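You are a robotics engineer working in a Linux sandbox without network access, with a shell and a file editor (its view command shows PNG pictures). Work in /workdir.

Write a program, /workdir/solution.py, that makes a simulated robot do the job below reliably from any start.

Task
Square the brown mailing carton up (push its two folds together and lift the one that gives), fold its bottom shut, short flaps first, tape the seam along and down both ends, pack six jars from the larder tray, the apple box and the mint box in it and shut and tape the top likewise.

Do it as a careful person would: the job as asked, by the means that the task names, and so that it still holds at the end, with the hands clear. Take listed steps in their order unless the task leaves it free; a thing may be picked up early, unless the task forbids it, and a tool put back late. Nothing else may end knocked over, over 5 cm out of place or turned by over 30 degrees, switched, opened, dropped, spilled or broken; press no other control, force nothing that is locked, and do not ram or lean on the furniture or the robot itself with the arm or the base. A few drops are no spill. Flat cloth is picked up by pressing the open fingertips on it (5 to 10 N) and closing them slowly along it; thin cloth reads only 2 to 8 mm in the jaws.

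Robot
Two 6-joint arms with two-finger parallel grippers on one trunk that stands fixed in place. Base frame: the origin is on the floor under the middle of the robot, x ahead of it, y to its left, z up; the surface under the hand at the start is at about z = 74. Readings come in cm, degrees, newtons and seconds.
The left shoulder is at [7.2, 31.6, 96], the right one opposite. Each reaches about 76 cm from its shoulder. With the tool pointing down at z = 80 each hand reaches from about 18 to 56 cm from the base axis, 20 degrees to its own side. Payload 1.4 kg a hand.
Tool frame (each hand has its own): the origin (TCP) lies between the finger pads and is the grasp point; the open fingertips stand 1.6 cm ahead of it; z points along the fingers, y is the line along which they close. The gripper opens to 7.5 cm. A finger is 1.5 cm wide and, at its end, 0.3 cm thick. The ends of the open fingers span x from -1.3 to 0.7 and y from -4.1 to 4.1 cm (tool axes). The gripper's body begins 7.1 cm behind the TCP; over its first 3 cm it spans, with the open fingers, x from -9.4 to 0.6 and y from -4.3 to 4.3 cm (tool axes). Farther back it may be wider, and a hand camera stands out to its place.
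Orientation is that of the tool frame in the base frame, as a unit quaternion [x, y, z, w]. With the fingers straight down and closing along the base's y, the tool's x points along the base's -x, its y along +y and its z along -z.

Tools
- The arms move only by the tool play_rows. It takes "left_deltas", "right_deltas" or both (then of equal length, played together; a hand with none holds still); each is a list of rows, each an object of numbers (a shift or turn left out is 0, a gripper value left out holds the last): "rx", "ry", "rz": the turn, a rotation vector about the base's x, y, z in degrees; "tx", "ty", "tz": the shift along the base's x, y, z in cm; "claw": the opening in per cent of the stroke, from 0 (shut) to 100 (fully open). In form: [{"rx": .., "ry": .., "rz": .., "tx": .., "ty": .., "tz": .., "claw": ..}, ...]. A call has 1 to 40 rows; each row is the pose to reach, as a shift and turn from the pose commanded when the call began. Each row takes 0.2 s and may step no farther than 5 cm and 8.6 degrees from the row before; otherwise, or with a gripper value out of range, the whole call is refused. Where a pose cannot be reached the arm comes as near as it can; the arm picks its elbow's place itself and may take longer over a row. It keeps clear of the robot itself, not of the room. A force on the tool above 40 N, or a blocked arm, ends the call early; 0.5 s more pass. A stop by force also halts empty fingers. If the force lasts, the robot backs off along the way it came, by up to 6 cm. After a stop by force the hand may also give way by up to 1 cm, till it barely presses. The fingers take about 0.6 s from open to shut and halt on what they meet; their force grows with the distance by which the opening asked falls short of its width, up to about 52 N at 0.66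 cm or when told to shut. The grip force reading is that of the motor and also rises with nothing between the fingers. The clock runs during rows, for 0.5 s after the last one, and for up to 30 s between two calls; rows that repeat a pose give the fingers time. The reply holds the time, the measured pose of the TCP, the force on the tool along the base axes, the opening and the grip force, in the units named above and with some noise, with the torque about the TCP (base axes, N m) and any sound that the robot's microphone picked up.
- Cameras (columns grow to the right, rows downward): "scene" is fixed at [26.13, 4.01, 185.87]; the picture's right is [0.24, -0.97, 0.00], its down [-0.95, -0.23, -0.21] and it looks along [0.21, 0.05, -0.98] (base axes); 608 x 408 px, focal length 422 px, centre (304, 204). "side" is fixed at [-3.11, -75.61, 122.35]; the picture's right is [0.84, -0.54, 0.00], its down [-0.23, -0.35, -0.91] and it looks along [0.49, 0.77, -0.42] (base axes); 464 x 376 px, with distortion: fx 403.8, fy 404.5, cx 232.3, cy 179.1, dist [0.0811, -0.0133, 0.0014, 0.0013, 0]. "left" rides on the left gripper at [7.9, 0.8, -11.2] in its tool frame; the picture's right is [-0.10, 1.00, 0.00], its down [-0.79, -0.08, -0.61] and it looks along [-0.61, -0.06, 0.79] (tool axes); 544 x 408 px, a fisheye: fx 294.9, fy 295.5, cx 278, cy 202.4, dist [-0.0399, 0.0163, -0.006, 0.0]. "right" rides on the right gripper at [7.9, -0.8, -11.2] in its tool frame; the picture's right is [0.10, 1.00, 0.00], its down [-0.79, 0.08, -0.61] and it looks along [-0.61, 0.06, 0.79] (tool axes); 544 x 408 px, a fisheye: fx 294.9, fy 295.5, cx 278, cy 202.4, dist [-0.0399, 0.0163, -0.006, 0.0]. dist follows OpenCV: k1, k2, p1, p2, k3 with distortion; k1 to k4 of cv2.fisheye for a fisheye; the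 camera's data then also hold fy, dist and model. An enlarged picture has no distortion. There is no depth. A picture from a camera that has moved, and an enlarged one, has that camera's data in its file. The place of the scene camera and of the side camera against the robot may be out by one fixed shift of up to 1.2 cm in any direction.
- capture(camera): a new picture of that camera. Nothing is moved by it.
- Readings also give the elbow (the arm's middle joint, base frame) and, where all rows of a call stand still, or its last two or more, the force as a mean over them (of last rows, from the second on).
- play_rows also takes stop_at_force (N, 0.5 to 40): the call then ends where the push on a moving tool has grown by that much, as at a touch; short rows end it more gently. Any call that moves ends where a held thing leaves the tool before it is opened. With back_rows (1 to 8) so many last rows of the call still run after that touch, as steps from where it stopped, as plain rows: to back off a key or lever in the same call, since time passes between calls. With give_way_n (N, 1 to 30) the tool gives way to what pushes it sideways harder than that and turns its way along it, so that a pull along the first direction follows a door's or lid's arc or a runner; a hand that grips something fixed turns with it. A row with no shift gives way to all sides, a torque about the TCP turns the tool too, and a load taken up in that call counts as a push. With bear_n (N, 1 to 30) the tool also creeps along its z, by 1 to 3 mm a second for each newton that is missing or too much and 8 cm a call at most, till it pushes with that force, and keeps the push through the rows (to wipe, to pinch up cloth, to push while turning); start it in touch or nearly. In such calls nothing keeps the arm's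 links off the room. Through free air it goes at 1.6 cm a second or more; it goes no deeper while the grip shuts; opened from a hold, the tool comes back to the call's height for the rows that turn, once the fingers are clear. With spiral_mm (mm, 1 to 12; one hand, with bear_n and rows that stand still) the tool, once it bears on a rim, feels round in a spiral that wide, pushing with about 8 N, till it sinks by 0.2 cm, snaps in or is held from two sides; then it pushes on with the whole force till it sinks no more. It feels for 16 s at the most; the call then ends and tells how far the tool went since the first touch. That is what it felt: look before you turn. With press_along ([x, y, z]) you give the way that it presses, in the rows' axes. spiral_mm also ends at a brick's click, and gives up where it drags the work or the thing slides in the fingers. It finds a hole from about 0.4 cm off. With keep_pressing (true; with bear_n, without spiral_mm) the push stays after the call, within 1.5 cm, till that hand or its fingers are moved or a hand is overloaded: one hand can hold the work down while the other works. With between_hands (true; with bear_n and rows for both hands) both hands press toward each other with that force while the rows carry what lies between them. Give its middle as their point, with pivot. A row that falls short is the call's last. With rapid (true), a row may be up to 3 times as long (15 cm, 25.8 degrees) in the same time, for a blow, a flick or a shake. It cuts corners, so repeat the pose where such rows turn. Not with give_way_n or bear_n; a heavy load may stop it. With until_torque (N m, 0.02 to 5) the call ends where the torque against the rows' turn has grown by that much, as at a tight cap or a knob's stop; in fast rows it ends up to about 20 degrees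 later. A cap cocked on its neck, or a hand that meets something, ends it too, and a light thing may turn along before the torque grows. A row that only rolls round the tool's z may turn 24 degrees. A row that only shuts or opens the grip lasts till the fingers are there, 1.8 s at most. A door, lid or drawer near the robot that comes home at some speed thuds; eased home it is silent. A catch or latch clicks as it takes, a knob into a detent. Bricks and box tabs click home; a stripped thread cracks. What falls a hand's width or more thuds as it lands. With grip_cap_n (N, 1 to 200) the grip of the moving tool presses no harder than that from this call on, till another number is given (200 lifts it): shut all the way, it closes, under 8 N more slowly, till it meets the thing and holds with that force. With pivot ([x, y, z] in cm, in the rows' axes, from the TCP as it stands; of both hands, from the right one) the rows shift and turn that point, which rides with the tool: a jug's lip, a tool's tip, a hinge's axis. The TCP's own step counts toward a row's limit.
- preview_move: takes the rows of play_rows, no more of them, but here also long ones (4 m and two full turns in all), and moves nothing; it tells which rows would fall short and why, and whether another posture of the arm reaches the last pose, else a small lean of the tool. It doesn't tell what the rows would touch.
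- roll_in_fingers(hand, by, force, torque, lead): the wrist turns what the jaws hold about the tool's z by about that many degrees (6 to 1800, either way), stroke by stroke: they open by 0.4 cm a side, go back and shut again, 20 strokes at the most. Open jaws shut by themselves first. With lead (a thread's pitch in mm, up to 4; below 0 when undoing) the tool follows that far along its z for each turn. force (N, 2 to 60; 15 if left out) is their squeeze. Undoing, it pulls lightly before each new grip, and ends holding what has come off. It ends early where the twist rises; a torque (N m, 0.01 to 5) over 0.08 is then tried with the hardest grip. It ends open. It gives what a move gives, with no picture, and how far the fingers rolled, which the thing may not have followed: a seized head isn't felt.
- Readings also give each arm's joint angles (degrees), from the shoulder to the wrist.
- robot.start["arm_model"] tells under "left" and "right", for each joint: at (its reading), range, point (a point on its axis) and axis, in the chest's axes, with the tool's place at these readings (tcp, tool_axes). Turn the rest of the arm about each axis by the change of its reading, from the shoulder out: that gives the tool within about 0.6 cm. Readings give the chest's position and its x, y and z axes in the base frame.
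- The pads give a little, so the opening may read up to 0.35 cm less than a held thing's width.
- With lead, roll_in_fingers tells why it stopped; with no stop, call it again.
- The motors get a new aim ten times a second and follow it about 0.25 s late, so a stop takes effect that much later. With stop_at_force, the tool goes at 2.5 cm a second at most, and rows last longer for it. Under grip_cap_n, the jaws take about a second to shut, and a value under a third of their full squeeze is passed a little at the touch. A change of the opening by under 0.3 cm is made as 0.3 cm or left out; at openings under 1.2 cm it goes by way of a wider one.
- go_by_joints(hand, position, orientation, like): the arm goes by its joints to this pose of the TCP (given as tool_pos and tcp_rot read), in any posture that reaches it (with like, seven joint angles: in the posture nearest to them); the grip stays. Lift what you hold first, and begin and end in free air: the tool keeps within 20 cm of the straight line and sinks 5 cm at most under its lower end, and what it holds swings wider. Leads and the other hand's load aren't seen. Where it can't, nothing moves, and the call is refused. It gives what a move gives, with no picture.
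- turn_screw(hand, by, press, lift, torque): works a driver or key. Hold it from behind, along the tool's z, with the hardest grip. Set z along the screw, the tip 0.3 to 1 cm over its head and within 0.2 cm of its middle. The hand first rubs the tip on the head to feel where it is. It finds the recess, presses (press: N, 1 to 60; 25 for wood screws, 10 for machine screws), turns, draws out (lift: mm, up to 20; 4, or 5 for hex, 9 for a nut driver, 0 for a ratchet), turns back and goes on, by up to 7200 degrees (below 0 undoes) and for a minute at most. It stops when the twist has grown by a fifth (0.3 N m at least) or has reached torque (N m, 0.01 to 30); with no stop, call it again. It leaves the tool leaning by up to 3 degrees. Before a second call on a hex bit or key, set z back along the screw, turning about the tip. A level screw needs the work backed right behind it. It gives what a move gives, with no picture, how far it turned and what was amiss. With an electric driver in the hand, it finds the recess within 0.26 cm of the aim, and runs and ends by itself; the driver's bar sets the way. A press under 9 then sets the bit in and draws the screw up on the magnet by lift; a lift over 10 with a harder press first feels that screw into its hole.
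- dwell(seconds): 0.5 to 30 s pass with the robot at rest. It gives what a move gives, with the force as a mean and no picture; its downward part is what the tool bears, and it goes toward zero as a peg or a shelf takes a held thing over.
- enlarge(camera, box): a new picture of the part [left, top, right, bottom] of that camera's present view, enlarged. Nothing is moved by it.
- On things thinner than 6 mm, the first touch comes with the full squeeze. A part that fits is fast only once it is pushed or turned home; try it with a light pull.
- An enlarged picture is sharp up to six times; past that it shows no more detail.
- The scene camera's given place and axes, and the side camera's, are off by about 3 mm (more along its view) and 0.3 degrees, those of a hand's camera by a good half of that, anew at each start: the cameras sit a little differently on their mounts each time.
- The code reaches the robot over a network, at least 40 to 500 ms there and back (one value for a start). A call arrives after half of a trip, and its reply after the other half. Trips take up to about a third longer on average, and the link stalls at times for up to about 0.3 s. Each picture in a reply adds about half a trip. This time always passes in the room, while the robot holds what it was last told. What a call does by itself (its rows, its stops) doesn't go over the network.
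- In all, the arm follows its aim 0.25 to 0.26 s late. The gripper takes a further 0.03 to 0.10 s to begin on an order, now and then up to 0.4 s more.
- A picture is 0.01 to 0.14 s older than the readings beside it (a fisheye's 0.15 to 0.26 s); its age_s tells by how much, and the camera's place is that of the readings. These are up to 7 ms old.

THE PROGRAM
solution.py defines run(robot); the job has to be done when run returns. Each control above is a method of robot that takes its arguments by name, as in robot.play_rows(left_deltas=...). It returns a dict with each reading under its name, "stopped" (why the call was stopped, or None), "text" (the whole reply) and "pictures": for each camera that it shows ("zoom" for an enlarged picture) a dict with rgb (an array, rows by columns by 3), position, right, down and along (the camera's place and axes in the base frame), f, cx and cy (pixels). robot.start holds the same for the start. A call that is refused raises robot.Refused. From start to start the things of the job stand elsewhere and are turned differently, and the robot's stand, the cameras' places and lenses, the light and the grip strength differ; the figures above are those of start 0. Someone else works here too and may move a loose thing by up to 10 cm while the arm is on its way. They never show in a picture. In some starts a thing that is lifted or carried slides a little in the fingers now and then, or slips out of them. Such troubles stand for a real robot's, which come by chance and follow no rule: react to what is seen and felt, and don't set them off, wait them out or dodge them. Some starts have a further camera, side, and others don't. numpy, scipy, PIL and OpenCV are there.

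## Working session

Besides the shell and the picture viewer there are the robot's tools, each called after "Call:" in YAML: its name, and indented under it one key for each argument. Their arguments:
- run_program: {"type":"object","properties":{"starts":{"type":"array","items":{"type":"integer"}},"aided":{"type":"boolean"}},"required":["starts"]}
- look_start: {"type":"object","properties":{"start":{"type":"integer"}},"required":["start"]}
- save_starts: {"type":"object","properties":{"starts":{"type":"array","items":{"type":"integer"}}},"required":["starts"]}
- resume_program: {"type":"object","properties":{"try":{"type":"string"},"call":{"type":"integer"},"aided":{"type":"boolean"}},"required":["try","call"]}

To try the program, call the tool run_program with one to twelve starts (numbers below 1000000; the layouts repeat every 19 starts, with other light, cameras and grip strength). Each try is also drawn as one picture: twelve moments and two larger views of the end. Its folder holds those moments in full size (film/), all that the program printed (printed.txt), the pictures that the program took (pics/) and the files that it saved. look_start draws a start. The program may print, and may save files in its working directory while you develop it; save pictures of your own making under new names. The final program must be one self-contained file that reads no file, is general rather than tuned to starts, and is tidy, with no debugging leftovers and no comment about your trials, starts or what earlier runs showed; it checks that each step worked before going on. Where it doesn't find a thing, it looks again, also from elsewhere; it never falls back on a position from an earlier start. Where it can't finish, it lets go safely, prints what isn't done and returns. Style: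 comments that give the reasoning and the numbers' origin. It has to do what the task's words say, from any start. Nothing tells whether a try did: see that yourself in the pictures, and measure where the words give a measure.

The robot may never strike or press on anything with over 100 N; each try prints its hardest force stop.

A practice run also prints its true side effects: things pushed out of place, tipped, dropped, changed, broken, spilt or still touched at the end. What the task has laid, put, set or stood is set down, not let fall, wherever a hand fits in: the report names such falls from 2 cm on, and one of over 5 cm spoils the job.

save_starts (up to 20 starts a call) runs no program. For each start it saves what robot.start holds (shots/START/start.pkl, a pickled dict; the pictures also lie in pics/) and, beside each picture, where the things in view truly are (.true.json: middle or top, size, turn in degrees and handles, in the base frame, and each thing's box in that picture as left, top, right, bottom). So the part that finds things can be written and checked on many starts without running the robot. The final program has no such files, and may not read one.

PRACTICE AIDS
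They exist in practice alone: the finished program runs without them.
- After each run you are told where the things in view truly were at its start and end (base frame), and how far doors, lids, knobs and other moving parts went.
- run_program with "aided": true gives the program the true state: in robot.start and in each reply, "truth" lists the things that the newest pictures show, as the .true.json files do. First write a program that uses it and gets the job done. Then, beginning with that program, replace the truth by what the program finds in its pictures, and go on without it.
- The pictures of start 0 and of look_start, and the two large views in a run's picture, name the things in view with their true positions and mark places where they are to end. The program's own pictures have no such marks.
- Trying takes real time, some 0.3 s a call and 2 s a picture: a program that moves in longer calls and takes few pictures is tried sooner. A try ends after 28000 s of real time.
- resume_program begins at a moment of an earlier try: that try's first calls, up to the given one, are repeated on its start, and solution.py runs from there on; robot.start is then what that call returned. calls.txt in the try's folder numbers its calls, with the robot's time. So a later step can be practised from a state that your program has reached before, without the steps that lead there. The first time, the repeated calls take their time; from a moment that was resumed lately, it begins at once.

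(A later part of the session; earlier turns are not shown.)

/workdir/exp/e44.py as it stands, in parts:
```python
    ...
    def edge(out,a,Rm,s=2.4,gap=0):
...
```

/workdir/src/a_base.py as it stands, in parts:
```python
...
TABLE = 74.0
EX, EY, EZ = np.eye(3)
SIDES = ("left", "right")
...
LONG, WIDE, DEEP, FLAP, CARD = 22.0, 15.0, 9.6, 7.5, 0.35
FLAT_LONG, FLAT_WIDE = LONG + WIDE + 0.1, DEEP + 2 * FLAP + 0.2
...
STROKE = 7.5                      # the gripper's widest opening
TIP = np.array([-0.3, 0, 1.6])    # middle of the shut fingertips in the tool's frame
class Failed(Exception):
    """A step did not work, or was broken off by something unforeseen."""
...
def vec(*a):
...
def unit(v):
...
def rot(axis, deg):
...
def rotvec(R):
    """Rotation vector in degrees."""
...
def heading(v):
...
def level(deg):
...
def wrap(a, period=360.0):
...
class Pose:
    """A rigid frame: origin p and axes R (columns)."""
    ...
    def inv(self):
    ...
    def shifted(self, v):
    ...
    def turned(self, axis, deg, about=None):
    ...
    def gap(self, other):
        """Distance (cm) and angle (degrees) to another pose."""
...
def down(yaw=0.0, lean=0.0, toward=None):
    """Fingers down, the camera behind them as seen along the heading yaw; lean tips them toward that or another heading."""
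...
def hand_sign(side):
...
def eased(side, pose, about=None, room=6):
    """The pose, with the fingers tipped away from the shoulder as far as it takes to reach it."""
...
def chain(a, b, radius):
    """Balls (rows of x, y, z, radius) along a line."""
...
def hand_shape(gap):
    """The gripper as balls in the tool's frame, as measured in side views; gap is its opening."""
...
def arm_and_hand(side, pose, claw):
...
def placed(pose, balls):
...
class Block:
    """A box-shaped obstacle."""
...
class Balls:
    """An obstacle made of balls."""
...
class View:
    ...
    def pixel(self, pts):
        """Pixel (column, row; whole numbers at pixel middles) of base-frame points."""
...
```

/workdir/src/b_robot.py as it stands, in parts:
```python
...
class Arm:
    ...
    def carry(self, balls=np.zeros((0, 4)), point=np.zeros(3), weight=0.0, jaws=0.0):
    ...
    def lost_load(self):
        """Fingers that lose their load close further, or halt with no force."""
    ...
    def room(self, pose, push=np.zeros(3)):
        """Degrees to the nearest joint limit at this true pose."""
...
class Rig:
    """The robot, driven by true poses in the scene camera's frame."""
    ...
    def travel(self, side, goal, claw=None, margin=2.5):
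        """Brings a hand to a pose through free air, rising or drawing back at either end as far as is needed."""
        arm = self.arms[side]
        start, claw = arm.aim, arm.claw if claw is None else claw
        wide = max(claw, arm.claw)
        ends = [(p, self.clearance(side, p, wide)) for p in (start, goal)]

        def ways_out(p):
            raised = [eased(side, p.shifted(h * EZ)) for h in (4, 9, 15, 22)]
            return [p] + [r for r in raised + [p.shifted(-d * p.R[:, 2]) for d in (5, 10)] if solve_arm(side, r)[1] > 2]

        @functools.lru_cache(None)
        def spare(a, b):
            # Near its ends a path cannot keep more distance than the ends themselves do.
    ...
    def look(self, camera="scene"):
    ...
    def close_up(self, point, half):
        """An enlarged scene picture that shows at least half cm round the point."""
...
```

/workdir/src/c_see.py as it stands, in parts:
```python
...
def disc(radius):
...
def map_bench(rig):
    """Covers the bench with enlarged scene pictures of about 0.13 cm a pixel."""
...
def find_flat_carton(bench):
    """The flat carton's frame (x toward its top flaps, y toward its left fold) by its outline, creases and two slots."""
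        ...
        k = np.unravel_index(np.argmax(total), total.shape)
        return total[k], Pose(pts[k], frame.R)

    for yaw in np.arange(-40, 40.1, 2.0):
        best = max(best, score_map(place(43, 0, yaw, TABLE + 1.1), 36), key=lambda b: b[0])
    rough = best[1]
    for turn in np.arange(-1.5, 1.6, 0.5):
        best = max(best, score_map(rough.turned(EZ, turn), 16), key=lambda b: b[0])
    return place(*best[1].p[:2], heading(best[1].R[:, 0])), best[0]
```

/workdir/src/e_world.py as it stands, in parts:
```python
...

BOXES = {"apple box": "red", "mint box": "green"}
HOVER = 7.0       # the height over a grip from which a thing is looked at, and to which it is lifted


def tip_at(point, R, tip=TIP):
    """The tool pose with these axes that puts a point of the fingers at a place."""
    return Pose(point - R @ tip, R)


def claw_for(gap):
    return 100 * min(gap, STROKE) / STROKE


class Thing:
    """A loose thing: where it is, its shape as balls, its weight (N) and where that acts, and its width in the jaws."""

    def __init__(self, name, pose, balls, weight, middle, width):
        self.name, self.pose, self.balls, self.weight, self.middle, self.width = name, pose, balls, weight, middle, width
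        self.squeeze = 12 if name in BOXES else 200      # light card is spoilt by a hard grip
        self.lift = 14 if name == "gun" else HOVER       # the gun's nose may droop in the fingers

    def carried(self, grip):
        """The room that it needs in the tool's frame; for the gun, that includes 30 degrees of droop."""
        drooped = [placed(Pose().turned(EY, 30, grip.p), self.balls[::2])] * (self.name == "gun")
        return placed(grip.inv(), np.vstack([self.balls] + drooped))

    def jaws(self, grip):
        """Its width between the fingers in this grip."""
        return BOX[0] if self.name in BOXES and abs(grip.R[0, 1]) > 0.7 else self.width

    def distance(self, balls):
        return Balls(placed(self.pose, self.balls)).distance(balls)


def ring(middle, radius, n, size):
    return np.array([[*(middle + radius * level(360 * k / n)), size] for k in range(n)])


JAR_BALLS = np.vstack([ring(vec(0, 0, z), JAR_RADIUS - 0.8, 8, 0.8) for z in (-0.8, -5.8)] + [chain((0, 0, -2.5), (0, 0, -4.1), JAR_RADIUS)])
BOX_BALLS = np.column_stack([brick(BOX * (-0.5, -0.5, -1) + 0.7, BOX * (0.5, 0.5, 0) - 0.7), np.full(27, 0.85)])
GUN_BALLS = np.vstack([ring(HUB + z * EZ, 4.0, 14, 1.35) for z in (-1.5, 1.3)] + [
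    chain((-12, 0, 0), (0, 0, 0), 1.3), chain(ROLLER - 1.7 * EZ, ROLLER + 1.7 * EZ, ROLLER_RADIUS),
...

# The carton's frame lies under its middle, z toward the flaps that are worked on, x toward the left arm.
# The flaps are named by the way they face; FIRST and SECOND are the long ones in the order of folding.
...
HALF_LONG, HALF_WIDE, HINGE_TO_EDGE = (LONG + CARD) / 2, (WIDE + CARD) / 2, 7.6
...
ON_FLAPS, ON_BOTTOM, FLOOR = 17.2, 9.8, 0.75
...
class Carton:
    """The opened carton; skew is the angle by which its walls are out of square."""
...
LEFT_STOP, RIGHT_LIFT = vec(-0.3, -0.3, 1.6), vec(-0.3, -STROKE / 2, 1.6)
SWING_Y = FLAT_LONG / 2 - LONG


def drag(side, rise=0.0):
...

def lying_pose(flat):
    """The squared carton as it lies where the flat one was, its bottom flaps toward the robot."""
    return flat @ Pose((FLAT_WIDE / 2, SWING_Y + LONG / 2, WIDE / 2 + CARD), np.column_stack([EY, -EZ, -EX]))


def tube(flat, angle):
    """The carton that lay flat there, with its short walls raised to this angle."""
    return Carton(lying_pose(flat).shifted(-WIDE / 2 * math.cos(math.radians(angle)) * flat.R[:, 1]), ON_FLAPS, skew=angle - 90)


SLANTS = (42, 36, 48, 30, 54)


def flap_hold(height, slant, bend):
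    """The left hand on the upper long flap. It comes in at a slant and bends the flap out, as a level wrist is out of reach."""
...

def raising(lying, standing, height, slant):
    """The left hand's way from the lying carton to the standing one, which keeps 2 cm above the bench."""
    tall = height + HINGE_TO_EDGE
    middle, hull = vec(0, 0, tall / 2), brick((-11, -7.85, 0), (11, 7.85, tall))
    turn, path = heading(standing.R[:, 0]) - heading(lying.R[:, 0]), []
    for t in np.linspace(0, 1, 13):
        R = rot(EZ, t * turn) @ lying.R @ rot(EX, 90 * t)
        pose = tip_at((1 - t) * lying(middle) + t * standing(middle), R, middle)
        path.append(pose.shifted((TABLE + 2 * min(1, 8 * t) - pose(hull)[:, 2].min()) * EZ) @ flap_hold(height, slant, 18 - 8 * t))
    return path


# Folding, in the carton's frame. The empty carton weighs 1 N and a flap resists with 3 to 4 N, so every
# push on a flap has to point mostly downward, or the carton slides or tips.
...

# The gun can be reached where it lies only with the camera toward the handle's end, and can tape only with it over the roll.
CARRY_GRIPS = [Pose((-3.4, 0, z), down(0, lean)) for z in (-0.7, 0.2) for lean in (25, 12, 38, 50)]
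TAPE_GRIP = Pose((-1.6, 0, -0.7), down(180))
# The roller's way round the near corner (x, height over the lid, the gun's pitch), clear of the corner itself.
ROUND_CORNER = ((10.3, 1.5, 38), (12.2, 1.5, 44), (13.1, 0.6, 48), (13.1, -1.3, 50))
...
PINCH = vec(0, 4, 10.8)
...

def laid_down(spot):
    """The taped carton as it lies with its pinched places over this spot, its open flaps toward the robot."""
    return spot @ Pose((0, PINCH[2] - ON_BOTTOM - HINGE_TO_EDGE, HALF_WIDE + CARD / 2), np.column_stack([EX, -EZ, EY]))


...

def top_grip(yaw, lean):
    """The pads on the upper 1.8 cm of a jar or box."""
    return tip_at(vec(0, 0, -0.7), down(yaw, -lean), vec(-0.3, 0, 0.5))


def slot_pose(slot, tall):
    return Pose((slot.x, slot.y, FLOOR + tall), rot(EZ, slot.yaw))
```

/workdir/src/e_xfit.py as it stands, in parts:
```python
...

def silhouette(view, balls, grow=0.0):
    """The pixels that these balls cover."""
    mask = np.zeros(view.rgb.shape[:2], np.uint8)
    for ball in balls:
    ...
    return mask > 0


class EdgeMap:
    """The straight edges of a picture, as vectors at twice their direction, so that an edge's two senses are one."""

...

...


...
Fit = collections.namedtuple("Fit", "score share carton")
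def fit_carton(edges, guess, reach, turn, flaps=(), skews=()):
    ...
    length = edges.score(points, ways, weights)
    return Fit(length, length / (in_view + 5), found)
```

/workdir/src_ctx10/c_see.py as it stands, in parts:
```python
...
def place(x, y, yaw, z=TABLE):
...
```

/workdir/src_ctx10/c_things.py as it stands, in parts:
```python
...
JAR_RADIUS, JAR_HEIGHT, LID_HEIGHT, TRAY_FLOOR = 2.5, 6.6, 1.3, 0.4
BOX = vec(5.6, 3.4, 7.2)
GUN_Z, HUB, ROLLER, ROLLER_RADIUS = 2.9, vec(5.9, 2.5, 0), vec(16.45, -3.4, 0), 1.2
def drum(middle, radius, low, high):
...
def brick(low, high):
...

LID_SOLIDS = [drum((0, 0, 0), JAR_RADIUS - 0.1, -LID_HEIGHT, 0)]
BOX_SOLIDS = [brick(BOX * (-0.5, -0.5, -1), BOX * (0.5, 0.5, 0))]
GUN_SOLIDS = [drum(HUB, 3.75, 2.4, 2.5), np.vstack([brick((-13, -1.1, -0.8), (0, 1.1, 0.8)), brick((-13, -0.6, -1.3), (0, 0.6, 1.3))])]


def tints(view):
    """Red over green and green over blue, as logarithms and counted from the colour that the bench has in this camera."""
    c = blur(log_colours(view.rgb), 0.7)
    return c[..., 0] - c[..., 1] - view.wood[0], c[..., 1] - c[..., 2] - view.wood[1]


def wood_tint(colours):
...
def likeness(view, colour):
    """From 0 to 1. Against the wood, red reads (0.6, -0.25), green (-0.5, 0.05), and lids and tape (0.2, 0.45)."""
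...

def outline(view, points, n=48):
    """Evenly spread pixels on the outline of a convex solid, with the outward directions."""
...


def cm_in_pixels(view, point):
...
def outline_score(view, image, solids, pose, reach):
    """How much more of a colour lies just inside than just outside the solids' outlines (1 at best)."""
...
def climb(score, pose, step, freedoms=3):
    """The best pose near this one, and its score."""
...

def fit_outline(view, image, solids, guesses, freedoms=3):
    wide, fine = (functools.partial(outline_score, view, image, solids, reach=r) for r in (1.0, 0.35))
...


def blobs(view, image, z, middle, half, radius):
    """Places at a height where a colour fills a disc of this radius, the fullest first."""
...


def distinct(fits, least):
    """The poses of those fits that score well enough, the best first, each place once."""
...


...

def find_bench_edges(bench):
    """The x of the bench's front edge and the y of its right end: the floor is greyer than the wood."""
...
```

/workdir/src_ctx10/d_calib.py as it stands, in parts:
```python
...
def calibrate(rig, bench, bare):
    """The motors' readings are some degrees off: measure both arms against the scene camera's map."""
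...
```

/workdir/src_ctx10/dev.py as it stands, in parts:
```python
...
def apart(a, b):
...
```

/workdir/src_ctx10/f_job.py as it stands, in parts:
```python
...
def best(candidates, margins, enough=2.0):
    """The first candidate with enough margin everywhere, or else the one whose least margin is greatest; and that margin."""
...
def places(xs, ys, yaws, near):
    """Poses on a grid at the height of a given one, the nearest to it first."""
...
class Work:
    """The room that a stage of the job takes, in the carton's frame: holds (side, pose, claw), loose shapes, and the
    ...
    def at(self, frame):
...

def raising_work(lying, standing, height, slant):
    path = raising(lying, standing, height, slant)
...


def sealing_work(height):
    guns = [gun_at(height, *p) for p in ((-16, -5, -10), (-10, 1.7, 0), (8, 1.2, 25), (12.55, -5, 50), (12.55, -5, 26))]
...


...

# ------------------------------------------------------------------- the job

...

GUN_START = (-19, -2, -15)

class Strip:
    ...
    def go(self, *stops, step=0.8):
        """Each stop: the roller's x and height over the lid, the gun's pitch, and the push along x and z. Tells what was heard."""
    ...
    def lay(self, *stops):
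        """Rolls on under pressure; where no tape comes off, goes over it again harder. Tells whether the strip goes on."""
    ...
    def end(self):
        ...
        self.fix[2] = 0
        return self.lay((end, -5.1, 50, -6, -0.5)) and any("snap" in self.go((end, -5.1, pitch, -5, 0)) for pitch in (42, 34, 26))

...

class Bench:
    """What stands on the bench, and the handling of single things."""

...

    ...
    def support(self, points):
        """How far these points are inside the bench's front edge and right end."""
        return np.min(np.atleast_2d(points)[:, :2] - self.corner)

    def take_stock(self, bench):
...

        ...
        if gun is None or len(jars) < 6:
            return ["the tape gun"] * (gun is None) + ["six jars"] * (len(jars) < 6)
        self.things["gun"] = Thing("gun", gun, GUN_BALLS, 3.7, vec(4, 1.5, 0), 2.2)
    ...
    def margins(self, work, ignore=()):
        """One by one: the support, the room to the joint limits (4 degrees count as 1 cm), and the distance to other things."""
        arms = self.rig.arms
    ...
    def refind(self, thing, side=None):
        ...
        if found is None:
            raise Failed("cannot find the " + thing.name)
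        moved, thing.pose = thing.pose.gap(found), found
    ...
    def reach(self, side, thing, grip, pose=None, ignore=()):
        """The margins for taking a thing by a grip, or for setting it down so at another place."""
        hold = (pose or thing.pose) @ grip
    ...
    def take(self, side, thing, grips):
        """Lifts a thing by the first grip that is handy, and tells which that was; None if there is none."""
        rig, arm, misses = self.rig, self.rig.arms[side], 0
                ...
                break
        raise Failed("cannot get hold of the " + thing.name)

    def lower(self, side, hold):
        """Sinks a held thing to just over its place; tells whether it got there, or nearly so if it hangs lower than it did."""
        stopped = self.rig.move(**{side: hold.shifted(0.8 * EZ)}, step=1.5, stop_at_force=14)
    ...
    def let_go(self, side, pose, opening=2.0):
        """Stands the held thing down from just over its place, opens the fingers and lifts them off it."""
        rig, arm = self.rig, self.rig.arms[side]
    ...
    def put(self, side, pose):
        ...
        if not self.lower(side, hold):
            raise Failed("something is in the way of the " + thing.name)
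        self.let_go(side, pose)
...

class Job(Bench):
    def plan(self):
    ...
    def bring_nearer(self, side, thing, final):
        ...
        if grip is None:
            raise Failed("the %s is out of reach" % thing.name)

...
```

View /workdir/v.png

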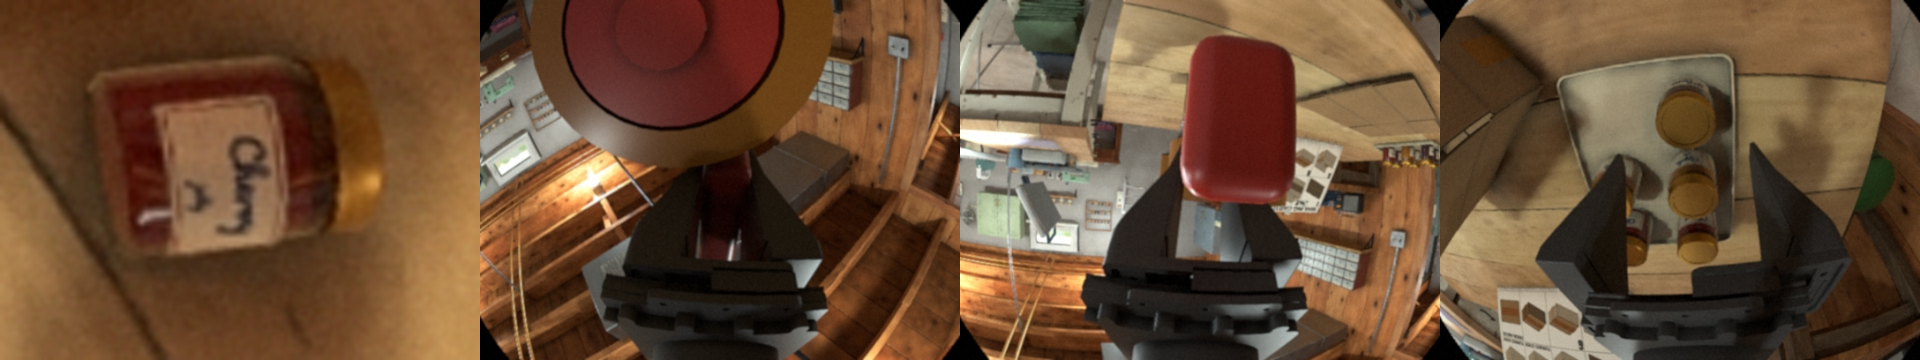

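```bash
cd /workdir && cat > edit.py <<'E'
def sub(path, old, new, n=1):
    path='/workdir/src/'+path
    s=open(path).read(); assert s.count(old)>=1, (path, old[:70]); open(path,'w').write(s.replace(old,new) if n==0 else s.replace(old,new,n))
def between(path, a, b, new):
    path='/workdir/src/'+path
    s=open(path).read(); i=s.index(a); j=s.index(b,i) if b else len(s); open(path,'w').write(s[:i]+new+s[j:])
E
python3 - <<'E'
from edit import *
C,W='c_things.py','e_world.py'
between(C,'LID_SOLIDS =','def tints','''LID_SOLIDS = [drum((0, 0, 0), JAR_RADIUS - 0.1, -LID_HEIGHT, 0)]
JAR_SOLIDS = [drum((0, 0, 0), JAR_RADIUS - 0.1, -JAR_HEIGHT + 0.2, 0)]
BOX_SOLIDS = [brick(BOX * (-0.5, -0.5, -1), BOX * (0.5, 0.5, 0))]
LABEL_SOLIDS = [brick((-2.3, -1.7, -4.5), (2.3, 1.7, -1.6))]
HANDLE = np.vstack([brick((-13, -1.1, -0.8), (0, 1.1, 0.8)), brick((-13, -0.6, -1.3), (0, 0.6, 1.3))])
GUN_SOLIDS = [drum(HUB, 3.75, 2.4, 2.5), HANDLE]


''')
sub(C,'''def outline(view, points, n=48):''','''def colour_image(view, colours, near):
    """The likeness to any of these colours; with "label" among them, gaps as wide as a label (3.3 cm) are filled in."""
    image = np.max([likeness(view, c) for c in colours if c != "label"], axis=0)
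    if "label" in colours:
        image = cv2.morphologyEx(image, cv2.MORPH_CLOSE, disc(min(1.9 * cm_in_pixels(view, near), 40)))
    return image


def silhouette(view, balls, grow=0.0):
    """The pixels that these balls cover."""
    mask = np.zeros(view.rgb.shape[:2], np.uint8)
    for ball in balls:
        if (ball[:3] - view.pose.p) @ view.pose.R[:, 2] > 1:
            middle = np.clip(view.pixel(ball[:3]), -4000, 4000).round().astype(int)
            cv2.circle(mask, tuple(map(int, middle)), int((ball[3] + grow) * cm_in_pixels(view, ball[:3])), 1, -1)
    return mask > 0


def outline(view, points, n=48):''')
between('e_xfit.py','def silhouette','class EdgeMap','')
between(C,'def fit_outline','def blobs','')
between(C,'def distinct','def find_bench_edges','''class Rest:
    """One way in which a thing can rest, by its axes and the height of its middle, and what it then looks like.

    parts are (weight, colours, solids); the first one's colours fill a disc of the given radius round the point blob.
    It looks the same after a turn by period degrees (0 if it is round), and is believed from the score least on.
    """

    def __init__(self, R, middle, height, parts, blob, radius, period, least):
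        self.pose, self.middle, self.parts, self.blob = tip_at(height * EZ, R, middle), middle, parts, vec(*blob)
        self.radius, self.period, self.least = radius, period, least

    def guesses(self, point, eye):
        if not self.period:
            return [tip_at(point, self.pose.R, self.blob)]
        # A blob may also be of a side, which shows nearer to the camera.
        away = unit(vec(*(point - eye)[:2], 0)) * self.pose(self.blob)[2]
        return [tip_at(point + d * away, rot(EZ, yaw) @ self.pose.R, self.blob) for d in (0, 0.2, 0.4) for yaw in range(0, self.period, 8)]

    def sightings(self, view, near, half, floor=TABLE, others=()):
        """(score, pose) wherever a view shows such a thing within half cm of a place, other things aside; the best first."""
        shown = ~silhouette(view, np.vstack([np.zeros((0, 4))] + [t.shape() for t in others]), 0.4)
        images = [colour_image(view, colours, near) * shown for _, colours, _ in self.parts]

        def score(reach, pose):
            return sum(w * outline_score(view, image, solids, pose, reach) for (w, _, solids), image in zip(self.parts, images))

        wide, fine, freedoms = functools.partial(score, 1.0), functools.partial(score, 0.35), 3 if self.period else 2
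        fits, kept = [], []
        for point in blobs(view, images[0], floor + self.pose(self.blob)[2], near, half, self.radius):
            for guess in sorted(self.guesses(point, view.pose.p), key=wide)[-3:]:
                fits.append(climb(fine, climb(wide, guess, 0.7, freedoms)[0], 0.25, freedoms)[::-1])
        for found, pose in sorted(fits, key=lambda f: -f[0]):
            if found > self.least and all(np.linalg.norm(pose(self.middle) - p(self.middle)) > 3 for _, p in kept):
                kept.append((found, pose))
        return kept


''')
between(W,'BOXES = {',"# The carton's frame lies",'''HOVER = 7.0       # the height over a grip from which a thing is looked at, and to which it is lifted
UPRIGHT, ON_SIDE, ON_FACE, UPSIDE_DOWN = np.eye(3), rot(EY, 90), rot(EX, 90), rot(EX, 180)


def claw_for(gap):
    return 100 * min(gap, STROKE) / STROKE


def ring(middle, radius, n, size):
    return np.array([[*(middle + radius * level(360 * k / n)), size] for k in range(n)])


def top_grip(yaw, lean):
    """The pads on the upper 1.8 cm of a jar or box; the hand leans toward its camera."""
    return tip_at(vec(0, 0, -0.7), down(yaw, -lean), vec(-0.3, 0, 0.5))


class Thing:
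    """A loose thing. Its kind has a shape (balls), a weight (N) that acts at its middle, and its rests, the proper one first.

    home is where it was first taken from; a fallen one may lie in any rest.
    """
    squeeze, lift = 200, HOVER

    def __init__(self, name, pose=None):
        self.name, self.pose, self.home, self.fallen = name, pose, None, False

    @property
    def centre(self):
        return self.pose(self.middle)

    @property
    def rest(self):
        return max(self.rests, key=lambda r: r.pose.R[2] @ self.pose.R[2])

    def shape(self, pose=None):
        return placed(pose or self.pose, self.balls)

    def distance(self, balls):
        return Balls(self.shape()).distance(balls)

    def carried(self, grip):
        """The room that it needs in the tool's frame."""
        return self.shape(grip.inv())

    def grips(self):
        """By its top while it stands; else across its middle, at a slant that lets the hand stand it up."""
        if self.rest is self.rests[0]:
            return [top_grip(yaw, -lean) for lean in range(0, 71, 10) for yaw in self.yaws]
        return [tip_at(self.middle, down(yaw, s * lean), vec(-0.3, 0, 0.7))
                for lean in (40, 55, 30, 70, 90, 110, 125, 145, 170) for s in (1, -1) for yaw in self.yaws]


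class Jar(Thing):
    weight, middle, tall, yaws = 1.5, vec(0, 0, -JAR_HEIGHT / 2), JAR_HEIGHT, range(0, 360, 30)
    balls = np.vstack([ring(vec(0, 0, z), JAR_RADIUS - 0.8, 8, 0.8) for z in (-0.8, -5.8)] + [chain((0, 0, -2.5), (0, 0, -4.1), JAR_RADIUS)])
    whole = [(0.7, ("gold", "red", "label"), JAR_SOLIDS), (0.3, ("gold",), LID_SOLIDS)]
    rests = [Rest(UPRIGHT, middle, JAR_HEIGHT / 2, [(1, ("gold",), LID_SOLIDS)], (0, 0, 0), 2.1, 0, 0.4),
             Rest(ON_SIDE, middle, JAR_RADIUS, whole, middle, 2.1, 360, 0.3),
             Rest(UPSIDE_DOWN, middle, JAR_HEIGHT / 2, whole, middle, 2.1, 0, 0.3)]

    def jaws(self, grip):
        """Its width between the fingers in this grip."""
        return 2 * JAR_RADIUS


class Box(Thing):
    weight, middle, tall, yaws = 0.5, vec(0, 0, -BOX[2] / 2), BOX[2], range(0, 360, 90)
    balls = np.column_stack([brick(BOX * (-0.5, -0.5, -1) + 0.7, BOX * (0.5, 0.5, 0) - 0.7), np.full(27, 0.85)])
    squeeze = 12      # light card is spoilt by a hard grip

    def __init__(self, name, colour):
        Thing.__init__(self, name)
        whole = [(1, (colour, "label"), BOX_SOLIDS)]
        # The label sits nearer to the top, which tells the ends of a lying box apart.
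        self.rests = [Rest(UPRIGHT, self.middle, BOX[2] / 2, whole, (0, 0, 0), 1.5, 180, 0.36),
                      Rest(ON_FACE, self.middle, BOX[1] / 2, whole + [(-0.1, (colour,), LABEL_SOLIDS)], self.middle, 1.5, 360, 0.4),
                      Rest(ON_SIDE, self.middle, BOX[0] / 2, whole, self.middle, 1.5, 180, 0.4)]

    def jaws(self, grip):
        return BOX[0] if abs(grip.R[0, 1]) > 0.7 else BOX[1]


class Gun(Thing):
    weight, middle, lift = 3.7, vec(4, 1.5, 0), 14      # lifted high, as its nose may droop in the fingers
    balls = np.vstack([ring(HUB + z * EZ, 4.0, 14, 1.35) for z in (-1.5, 1.3)] + [
        chain((-12, 0, 0), (0, 0, 0), 1.3), chain(ROLLER - 1.7 * EZ, ROLLER + 1.7 * EZ, ROLLER_RADIUS),
        chain((15.5, 0, -2), (15.5, 0, 2), 0.9), chain((16, -3, -2.2), (1, -2, -2.2), 0.7),
        chain((15.5, 0, -2.2), (9, 2, -2.2), 0.7), chain((-0.6, 0, -2.2), (-0.6, 3.4, -2.2), 0.7)])
    rests = [Rest(UPRIGHT, middle, GUN_Z, [(1, ("red",), GUN_SOLIDS)], HUB + 2.5 * EZ, 3.3, 360, 0.42)]

    def jaws(self, grip):
        return 2.2

    def carried(self, grip):
        """That includes 30 degrees of droop."""
        return placed(grip.inv(), np.vstack([self.balls, self.shape(Pose().turned(EY, 30, grip.p))[::2]]))

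    def grips(self):
        """Where it lies at first, it can only be reached with the camera toward the handle's end."""
        return [Pose((-3.4, 0, z), rot(EX, roll) @ down(0, lean)) for roll in (0, 20, -20) for z in (-0.7, 0.2)
                for lean in (25, 12, 38, 50)] + [TAPE_GRIP]


''')
between(W,'# The gun can be reached where it lies','# The roller\'s way round','''# Only with the camera over the roll can the arm reach all the poses of taping.
TAPE_GRIP = Pose((-1.6, 0, -0.7), down(180))
''')
between(W,'''def top_grip(yaw, lean):
    """The pads on the upper 1.8 cm of a jar or box."""''','def slot_pose','')
between(W,'def raising(','# Folding, in','''def raising(carton, goal, slant):
    """The left hand's way from the carton as it lies or stands to where it is to stand; the carton keeps 2 cm above the bench."""
    tall, start = carton.height + HINGE_TO_EDGE, carton.pose
    middle, hull = vec(0, 0, tall / 2), brick((-11, -7.85, 0), (11, 7.85, tall))
    turn, path = wrap(heading(goal.R[:, 0]) - heading(start.R[:, 0])), []
    for t in np.linspace(0, 1, 13):
        R = rot(EZ, t * turn) @ start.R @ rot(EX, 90 * t * carton.lying)
        pose = tip_at((1 - t) * start(middle) + t * goal(middle), R, middle)
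        pose = pose.shifted((TABLE + 2 * min(1, 8 * t) - pose(hull)[:, 2].min()) * EZ)
        path.append(pose @ flap_hold(carton.height, slant, (18 - 8 * t) * carton.lying))
    return path


''')
sub(W,'''def laid_down(spot):''','''def laid_down(spot):''')
sub(W,'''    return spot @ Pose((0, PINCH[2] - ON_BOTTOM - HINGE_TO_EDGE, HALF_WIDE + CARD / 2), np.column_stack([EX, -EZ, EY]))''',
'''    return Carton(spot @ Pose((0, PINCH[2] - ON_BOTTOM - HINGE_TO_EDGE, HALF_WIDE + CARD / 2), np.column_stack([EX, -EZ, EY])), ON_BOTTOM)''')
between(W,'def lying_pose(flat):','SLANTS =','''def tube(flat, angle):
    """The carton that lay flat there, its bottom flaps toward the robot, with its short walls raised to this angle."""
    middle = vec(FLAT_WIDE / 2, SWING_Y + LONG / 2 - WIDE / 2 * math.cos(math.radians(angle)), WIDE / 2 + CARD)
    return Carton(flat @ Pose(middle, np.column_stack([EY, -EZ, -EX])), ON_FLAPS, skew=angle - 90)


''')
sub('e_xfit.py','''    return Fit(length, length / (in_view + 5), found)''','''    return Fit(length, length / (in_view + 5), found)


def find_held_gun(view, gun):
    """The held gun's pose by the dark ring round its hub, if that shows near where it should be; else None."""
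    edges = EdgeMap(view, np.zeros(view.rgb.shape[:2], bool))
    ways = np.array([level(a) for a in range(0, 360, 4)])
    points, ways = HUB + 2.4 * EZ + 3.85 * ways, np.cross(EZ, ways)

    def score(pose):
        return edges.score(pose(points), ways @ pose.R.T, np.full(len(ways), 1 / len(ways)))

    # In the jaws it can only slide along its handle, and droop.
    tries = [gun @ Pose((x, 0, z)).turned(EY, droop, TAPE_GRIP.p) for x in np.arange(-1.5, 3.1, 0.15)
             for z in (-0.4, 0, 0.4) for droop in range(-12, 13, 3)]
    found = max(tries, key=score)
    return found, score(found)''')
# split the job file
s=open('src/f_job.py').read()
i,j,k=s.index('# ------------------------------------------------------------------- the job'),s.index('class Bench:'),s.index('class Job(Bench):')
open('src/f_plan.py','w').write(s[:i].rstrip()+'\n'); open('src/g_strip.py','w').write('\n\n'+s[i:j].rstrip()+'\n'); open('src/i_job.py','w').write('\n\n'+s[k:])
import os; os.remove('src/f_job.py')
P='f_plan.py'
between(P,'def raising_work','def sealing_work','''def raising_work(carton, goal, slant):
    path = raising(carton, goal, slant)
    poses = [path[0].shifted(-5 * path[0].R[:, 2]), *path[::2], goal @ flap_hold(carton.height, slant, 0)]
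    return Work([("left", p, 60) for p in poses], [], [])


''')
sub(P,'GUN_BALLS','Gun.balls',0); sub('g_strip.py','GUN_BALLS','Gun.balls',0); sub('i_job.py','GUN_BALLS','Gun.balls',0)
S='g_strip.py'
between(S,'# ------------------------------------------------------------------- the job','GUN_START','# -------------------------------------------------------------------- taping\n\n')
sub(S,'''        return self.lay((end, -5.1, 50, -6, -0.5)) and any("snap" in self.go((end, -5.1, pitch, -5, 0)) for pitch in (42, 34, 26))''',
'''        if not self.lay((end, -3.4, 52, -6, -0.5)):
            return False
        # The blade meets the tape at a pitch of 35 to 45 degrees.
        return any("snap" in self.go((end, -5.1, pitch, -5.5, 0)) for pitch in (53, 44, 36, 28))''')
E
cat > src/h_bench.py <<'E'


# ------------------------------------------------------------ handling things

PARK = {s: Pose((14, 56 * hand_sign(s), 98), down(60 * hand_sign(s))) for s in SIDES}
READY = {s: Pose((27, 42 * hand_sign(s), 100), down(20 * hand_sign(s), 15)) for s in SIDES}
BOXES = {"apple box": "red", "mint box": "green"}


def change(a, b):
    """How far two poses are apart; 8 degrees count as 1 cm."""
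    distance, angle = a.gap(b)
    return distance + angle / 8


class Bench:
    """What stands on the bench, and the handling of single things."""

    def __init__(self, robot):
        self.rig = Rig(robot)
        self.things = self.rig.obstacles
        self.in_hand = {}

    @property
    def carton(self):
        return self.things["carton"]

    def loose(self, kind=Thing):
        return [t for t in self.things.values() if isinstance(t, kind)]

    # ---- looking

    def map(self):
        bench = map_bench(self.rig)
        middle = bench.seen & (np.abs(bench.points[..., 1]) < 45) & (np.abs(bench.points[..., 0] - 55) < 20)
        bench.wood = self.rig.wood["scene"] = wood_tint(bench.rgb[middle])
        return bench

    def survey(self):
        rig = self.rig
        rig.move(**PARK, step=4.5, turn=8.2)
        bench = self.map()
        inside = np.abs(find_flat_carton(bench).inv()(bench.points))
        calibrate(rig, bench, bench.seen & ((inside[..., 0] > FLAT_WIDE / 2 + 3) | (inside[..., 1] > FLAT_LONG / 2 + 3)))
        self.corner = vec(*find_bench_edges(bench))
        # The instruction card stands at the back of the bench, 52 cm or more behind its edge.
        self.things["card"] = Block(Pose((self.corner[0] + 57, 0, TABLE)), (10, 200, 70))
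        rig.move(**PARK, step=4.5, turn=8.2)
        self.take_stock(self.map())

    def support(self, points):
        """How far these points are inside the bench's front edge and right end."""
        return np.min(np.atleast_2d(points)[:, :2] - self.corner)

    def on_bench(self, point):
        """The things of the job stand within 50 cm of the bench's edge and 112 cm of its right end."""
        return self.support(point) > 0 and np.all(point[:2] < self.corner + (50, 112))

    def take_stock(self, bench):
        """Finds the things of the job on a map of the bench."""
        def find(things, floor=TABLE, others=()):
            fits = things[0].rests[0].sightings(bench, vec(*self.corner + (25, 56), TABLE), 56, floor, others)
            poses = [pose for _, pose in fits if self.on_bench(pose.p)]
            if len(poses) < len(things):
                raise Failed("cannot find the " + things[-1].name)
            for thing, pose in zip(things, poses):
                self.things[thing.name], thing.pose = thing, pose
            return things

        self.things["carton"] = tube(find_flat_carton(bench), FLAT)
        gun = find([Gun("tape gun")])
        places_ = [jar.centre for jar in find([Jar("jar %d" % k) for k in range(1, 7)], TABLE + TRAY_FLOOR, gun)]
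        low, high = np.min(places_, 0)[:2], np.max(places_, 0)[:2]
        self.things["tray"] = Block(Pose((*(low + high) / 2, TABLE + 0.7)), (*high - low + 10, 1.4))
        for name, colour in BOXES.items():
            find([Box(name, colour)], TABLE, gun)

    def in_carton(self, point):
        carton = self.carton
        inside = np.all(np.abs(carton.pose.inv()(point)[:2]) < (HALF_LONG, HALF_WIDE))
        return inside and carton.height == ON_BOTTOM and not carton.lying

    def in_tray(self, point):
        """How far a point is inside the tray's rim."""
        tray = self.things["tray"]
        return np.min((tray.half - np.abs(tray.pose.inv()(point)))[:2])

    def floor_under(self, point):
        return TABLE + (FLOOR if self.in_carton(point) else TRAY_FLOOR * (self.in_tray(point) > 0))

    def search(self, thing, view, near, half):
        """Where a view shows a thing within half cm of a place, not counting the others: None if it doesn't."""
        others = [t for t in self.loose() if t is not thing]
        hidden = [t for t in others if thing.fallen or not isinstance(t, type(thing))]
        floor, fits = self.floor_under(near), []
        for rest in thing.rests if thing.fallen else [thing.rest]:
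            for score, pose in rest.sightings(view, near, half, floor, hidden):
                centre = pose(thing.middle)
                if self.support(centre) > 0 and all(np.linalg.norm(centre - t.centre) > 3 for t in others):
                    # Of the poses that look the same, the one nearest to the last; and on the surface that is there.
                    turn = rotvec(thing.pose.R @ pose.R.T)[2] * (rest is thing.rest)
                    pose = pose.turned(EZ, rest.period * round(turn / rest.period) if rest.period else turn, centre)
                    sight = centre - view.pose.p
                    fits.append((score, pose.shifted(sight / sight[2] * (self.floor_under(centre) - floor))))
        self.note("fits", thing.name, [(round(s, 2), p(thing.middle).round(1).tolist()) for s, p in fits[:6]])
        return max(fits, key=lambda f: f[0] if thing.fallen else -change(f[1], thing.pose), default=(0, None))[1]

    def clear_view(self, poses):
        for side, arm in self.rig.arms.items():
            if not arm.push.any():
                self.rig.travel(side, poses[side])

    def refind(self, thing, side=None):
        """Looks where a thing is now, and tells how far it has moved: from the hand over it, else from above with the
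        hands out of the way, and at last all over the bench, in whatever way it may lie."""
        rig = self.rig
        found = self.search(thing, rig.look(side), thing.centre, 7) if side else None
        if found is None and not thing.fallen:
            self.clear_view(READY)
            found = self.search(thing, rig.close_up(thing.centre, 26), thing.centre, 20)
        if found is None:
            thing.fallen = True
            self.clear_view(PARK)
            found = self.search(thing, self.map(), vec(*self.corner + (25, 56), TABLE), 56)
        if found is None:
            raise Failed("cannot find the " + thing.name)
        moved, thing.pose = change(thing.pose, found), found
        return moved

    # ---- room

    def margins(self, work, ignore=()):
        """One by one: the support, the room to the joint limits (4 degrees count as 1 cm), and the distance to other things."""
        if len(work.feet):
            yield self.support(work.feet)
        for side, pose, _ in work.holds:
            yield self.rig.arms[side].room(pose) / 4
        others = [thing for name, thing in self.things.items() if name not in ignore]
        for balls in itertools.chain(work.shapes, (arm_and_hand(*hold) for hold in work.holds)):
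            yield min(thing.distance(balls) for thing in others)

    def opening(self, thing, grip, pose):
        """The claw for going round a thing; there is little room in the carton."""
        return claw_for(thing.jaws(grip) + (1.2 if self.in_carton(pose(thing.middle)) else 3))

    def reach(self, side, thing, grip, pose=None):
        """The margins for taking a thing by a grip, or for setting it down so at another place."""
        pose = pose or thing.pose
        hold, claw = pose @ grip, self.opening(thing, grip, pose)
        hand = placed(hold, hand_shape(round(STROKE * claw / 100, 1)))
        yield 5 * (np.min(hand[:, 2] - hand[:, 3]) - TABLE)       # half a centimetre over the bench is ample
        yield from self.margins(Work([(side, hold.shifted(rise * EZ), claw) for rise in (0, thing.lift)], [], []), (thing.name, "tray", "bench"))

    def handiest(self, side, thing, grips, pose=None):
        """The first of these grips that is handy, or else the best one; and its margin."""
        return best(grips, lambda g: self.reach(side, thing, g, pose), 1.0)

    def free_places(self, thing, rests, count=40):
        """Poses in which a thing would have room on the bench or on the tray, the nearest first."""
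        others = [t for name, t in self.things.items() if name not in (thing.name, "tray", "bench")]
        radius = np.linalg.norm(thing.balls[:, :3] - thing.middle, axis=1).max()
        near = Pose((min(thing.centre[0], 42), thing.centre[1], TABLE))
        points = (p.p for p in places(np.arange(20, 61, 3), np.arange(-60, 61, 3), [0], near))
        points = (p for p in points if self.support(p) > 5 and abs(self.in_tray(p)) > 3.2 and not self.in_carton(p)
                  and min(t.distance(np.array([[*p + 3 * EZ, min(radius, 6)]])) for t in others) > 1.5)
        for point in itertools.islice(points, count):
            for rest, yaw in itertools.product(rests, range(0, 360, 30)):
                pose = place(*point[:2], yaw, self.floor_under(point)) @ rest.pose
                if min(t.distance(thing.shape(pose)) for t in others) > 1.5:
                    yield pose

    # ---- taking and putting

    def take(self, side, thing, grips):
        """Lifts a thing by the first grip that is handy, and tells which that was; None if there is none."""
        rig, arm, misses = self.rig, self.rig.arms[side], 0
        for _ in range(6):
            rest, (grip, margin) = thing.rest, self.handiest(side, thing, grips)
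            if margin < 0.4:
                return None
            claw = self.opening(thing, grip, thing.pose)
            rig.travel(side, (thing.pose @ grip).shifted(HOVER * EZ), claw)
            if self.refind(thing, side) > 1.2:
                if thing.rest is not rest:
                    return None
                continue
            hold = thing.pose @ grip
            rig.move(**{side: [hold.shifted(3.5 * EZ)]}, step=2)
            if not rig.move(**{side: hold}, step=1, hold=1, stop_at_force=18):
                rig.move(**{side: hold}, claw=0, hold=2, grip_cap_n=thing.squeeze)
                if abs(arm.gap - thing.jaws(grip)) < 0.6:
                    thing.home, thing.fallen = thing.home or thing.pose, False
                    self.in_hand[side] = self.things.pop(thing.name), grip
                    arm.carry(thing.carried(grip), grip.inv()(thing.middle), thing.weight, arm.gap)
                    rig.move(**{side: hold.shifted(thing.lift * EZ)}, step=2)
                    return grip
            rig.move(**{side: arm.aim}, claw=claw, hold=1, grip_cap_n=200)
            rig.move(**{side: hold.shifted(HOVER * EZ)}, step=2)
            thing.fallen, misses = True, misses + 1
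            if misses == 2:
                break
        raise Failed("cannot get hold of the " + thing.name)

    def lower(self, side, hold):
        """Sinks a held thing to just over its place; tells whether it got there, or nearly so if it hangs lower than it did."""
        touched = self.rig.move(**{side: hold.shifted(0.8 * EZ)}, step=1.5, stop_at_force=14)
        return not touched or self.rig.arms[side].at.p[2] - hold.p[2] < self.in_hand[side][0].lift / 4

    def let_go(self, side, pose, opening=2.0):
        """Stands the held thing down from just over its place, opens the fingers and lifts them off it."""
        rig, arm = self.rig, self.rig.arms[side]
        thing, grip = self.in_hand.pop(side)
        hold = pose @ grip
        arm.carry()
        self.things[thing.name], thing.pose = thing, pose
        # Heights are known to 0.35 cm; the arm yields by that much at about 6 N.
        hold = Pose((*hold.p[:2], max(hold.p[2] - 0.3, arm.aim.p[2] - (0.2 if arm.adrift else 1.1))), hold.R)
        rig.move(**{side: hold}, step=0.5, hold=1)
        rig.move(**{side: arm.aim}, claw=claw_for(thing.jaws(grip) + opening), hold=2, grip_cap_n=200)
        rig.move(**{side: hold.shifted(3 * EZ)}, step=2)

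    def put(self, side, pose):
        thing, grip = self.in_hand[side]
        hold, self.rig.arms[side].held = pose @ grip, thing.carried(grip)
        self.rig.travel(side, hold.shifted(thing.lift * EZ))
        if not self.lower(side, hold):
            raise Failed("something is in the way of the " + thing.name)
        self.let_go(side, pose)
        self.rig.move(**{side: hold.shifted(HOVER * EZ)})

    def shift(self, thing, goals):
        """Moves a thing to one of these poses and tells so; or else to a place where it can be gripped anew to get there."""
        def usable(pose, holds):
            return (h for h in holds if all(m > 0.5 for m in self.reach(h[0], thing, h[1], pose)))

        def best_move(poses):
            return best(((pose, hold) for pose in poses for hold in now), lambda m: itertools.chain(
                self.reach(m[1][0], thing, m[1][1], m[0]), self.reach(m[1][0], thing, m[1][1])), 1.2)

        holds = [(side, grip) for side in SIDES for grip in thing.grips()]
        now = list(usable(thing.pose, holds))
        move, margin = best_move(goals)
        direct = margin > 0.5
        if now and not direct:
            last = list({h: 0 for goal in goals[::1 + len(goals) // 12] for h in usable(goal, holds)})
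            move, margin = best_move(p for p in self.free_places(thing, thing.rests[:2]) if any(usable(p, last)))
        self.note("shift", thing.name, len(now), direct, margin, move and (move[1][0], move[0](thing.middle).round(1), move[0].R[2].round(1)))
        if margin <= 0.5:
            raise Failed("the %s is out of reach" % thing.name)
        pose, (side, grip) = move
        other = SIDES[side == "left"]
        if not self.rig.arms[other].push.any():
            self.rig.travel(other, READY[other])
        if self.take(side, thing, [grip]) is None:
            return False
        self.put(side, pose)
        return direct

    def bring(self, thing, goal):
        if change(thing.pose, goal) > 2 and not any(self.shift(thing, [goal]) for _ in range(4)):
            raise Failed("the %s cannot be brought to its place" % thing.name)

    def fetch(self, side, thing, grips):
        """Lifts a thing by one of these grips; if it lies on its side or too far off, it is first set down anew."""
        for _ in range(4):
            grip = thing.rest is thing.rests[0] and self.take(side, thing, grips)
            if grip:
                return grip
            goals = (p for p in self.free_places(thing, thing.rests[:1]) if self.handiest(side, thing, grips, p)[1] > 0.9)
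            self.shift(thing, list(itertools.islice(goals, 200)))
        raise Failed("the %s is out of reach" % thing.name)

    def withdraw(self, side):
        """Frees a hand and takes it clear. What it still holds is set down; what it has lost is noted as fallen."""
        rig, arm = self.rig, self.rig.arms[side]
        arm.contact = TIP
        if side in self.in_hand and not arm.lost_load():
            thing, grip = self.in_hand[side]
            thing.pose = arm.at @ grip.inv()
            rig.move(**{side: arm.aim.shifted(2 * EZ)}, push=0, step=1)
            pose, margin = best(self.free_places(thing, thing.rests), lambda p: self.reach(side, thing, grip, p), 1.2)
            self.put(side, pose if margin > 0.4 else thing.home)
        elif side in self.in_hand:
            thing, grip = self.in_hand.pop(side)
            self.things[thing.name], thing.fallen = thing, True
            thing.pose = place(*(arm.at @ grip.inv()).p[:2], 0) @ thing.rests[0].pose
        pinching = arm.gap > 0.15 and arm.claw < 1
        arm.carry()
        if pinching or arm.adrift or arm.push.any():
            rig.move(**{side: arm.aim}, claw=claw_for(arm.gap + 1.2) if pinching else None, push=0, rows=3, grip_cap_n=200)
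            rig.move(**{side: eased(side, arm.aim.shifted(2.5 * EZ), room=2)}, step=1)
        rig.travel(side, READY[side])
E
python3 - <<'E'
from edit import *
sub('c_see.py','return place(*best[1].p[:2], heading(best[1].R[:, 0])), best[0]','return place(*best[1].p[:2], heading(best[1].R[:, 0]))')
sub('e_world.py','SWING_Y = FLAT_LONG / 2 - LONG\n','SWING_Y = FLAT_LONG / 2 - LONG\nFLAT = 2        # degrees at which the short walls of the flat carton stand\n')
sub('b_robot.py','''        wide = max(claw, arm.claw)
''','''        if start is goal and claw == arm.claw and not arm.adrift:
            return
        wide = max(claw, arm.claw)
''')
E
```

```text
(no output)
```

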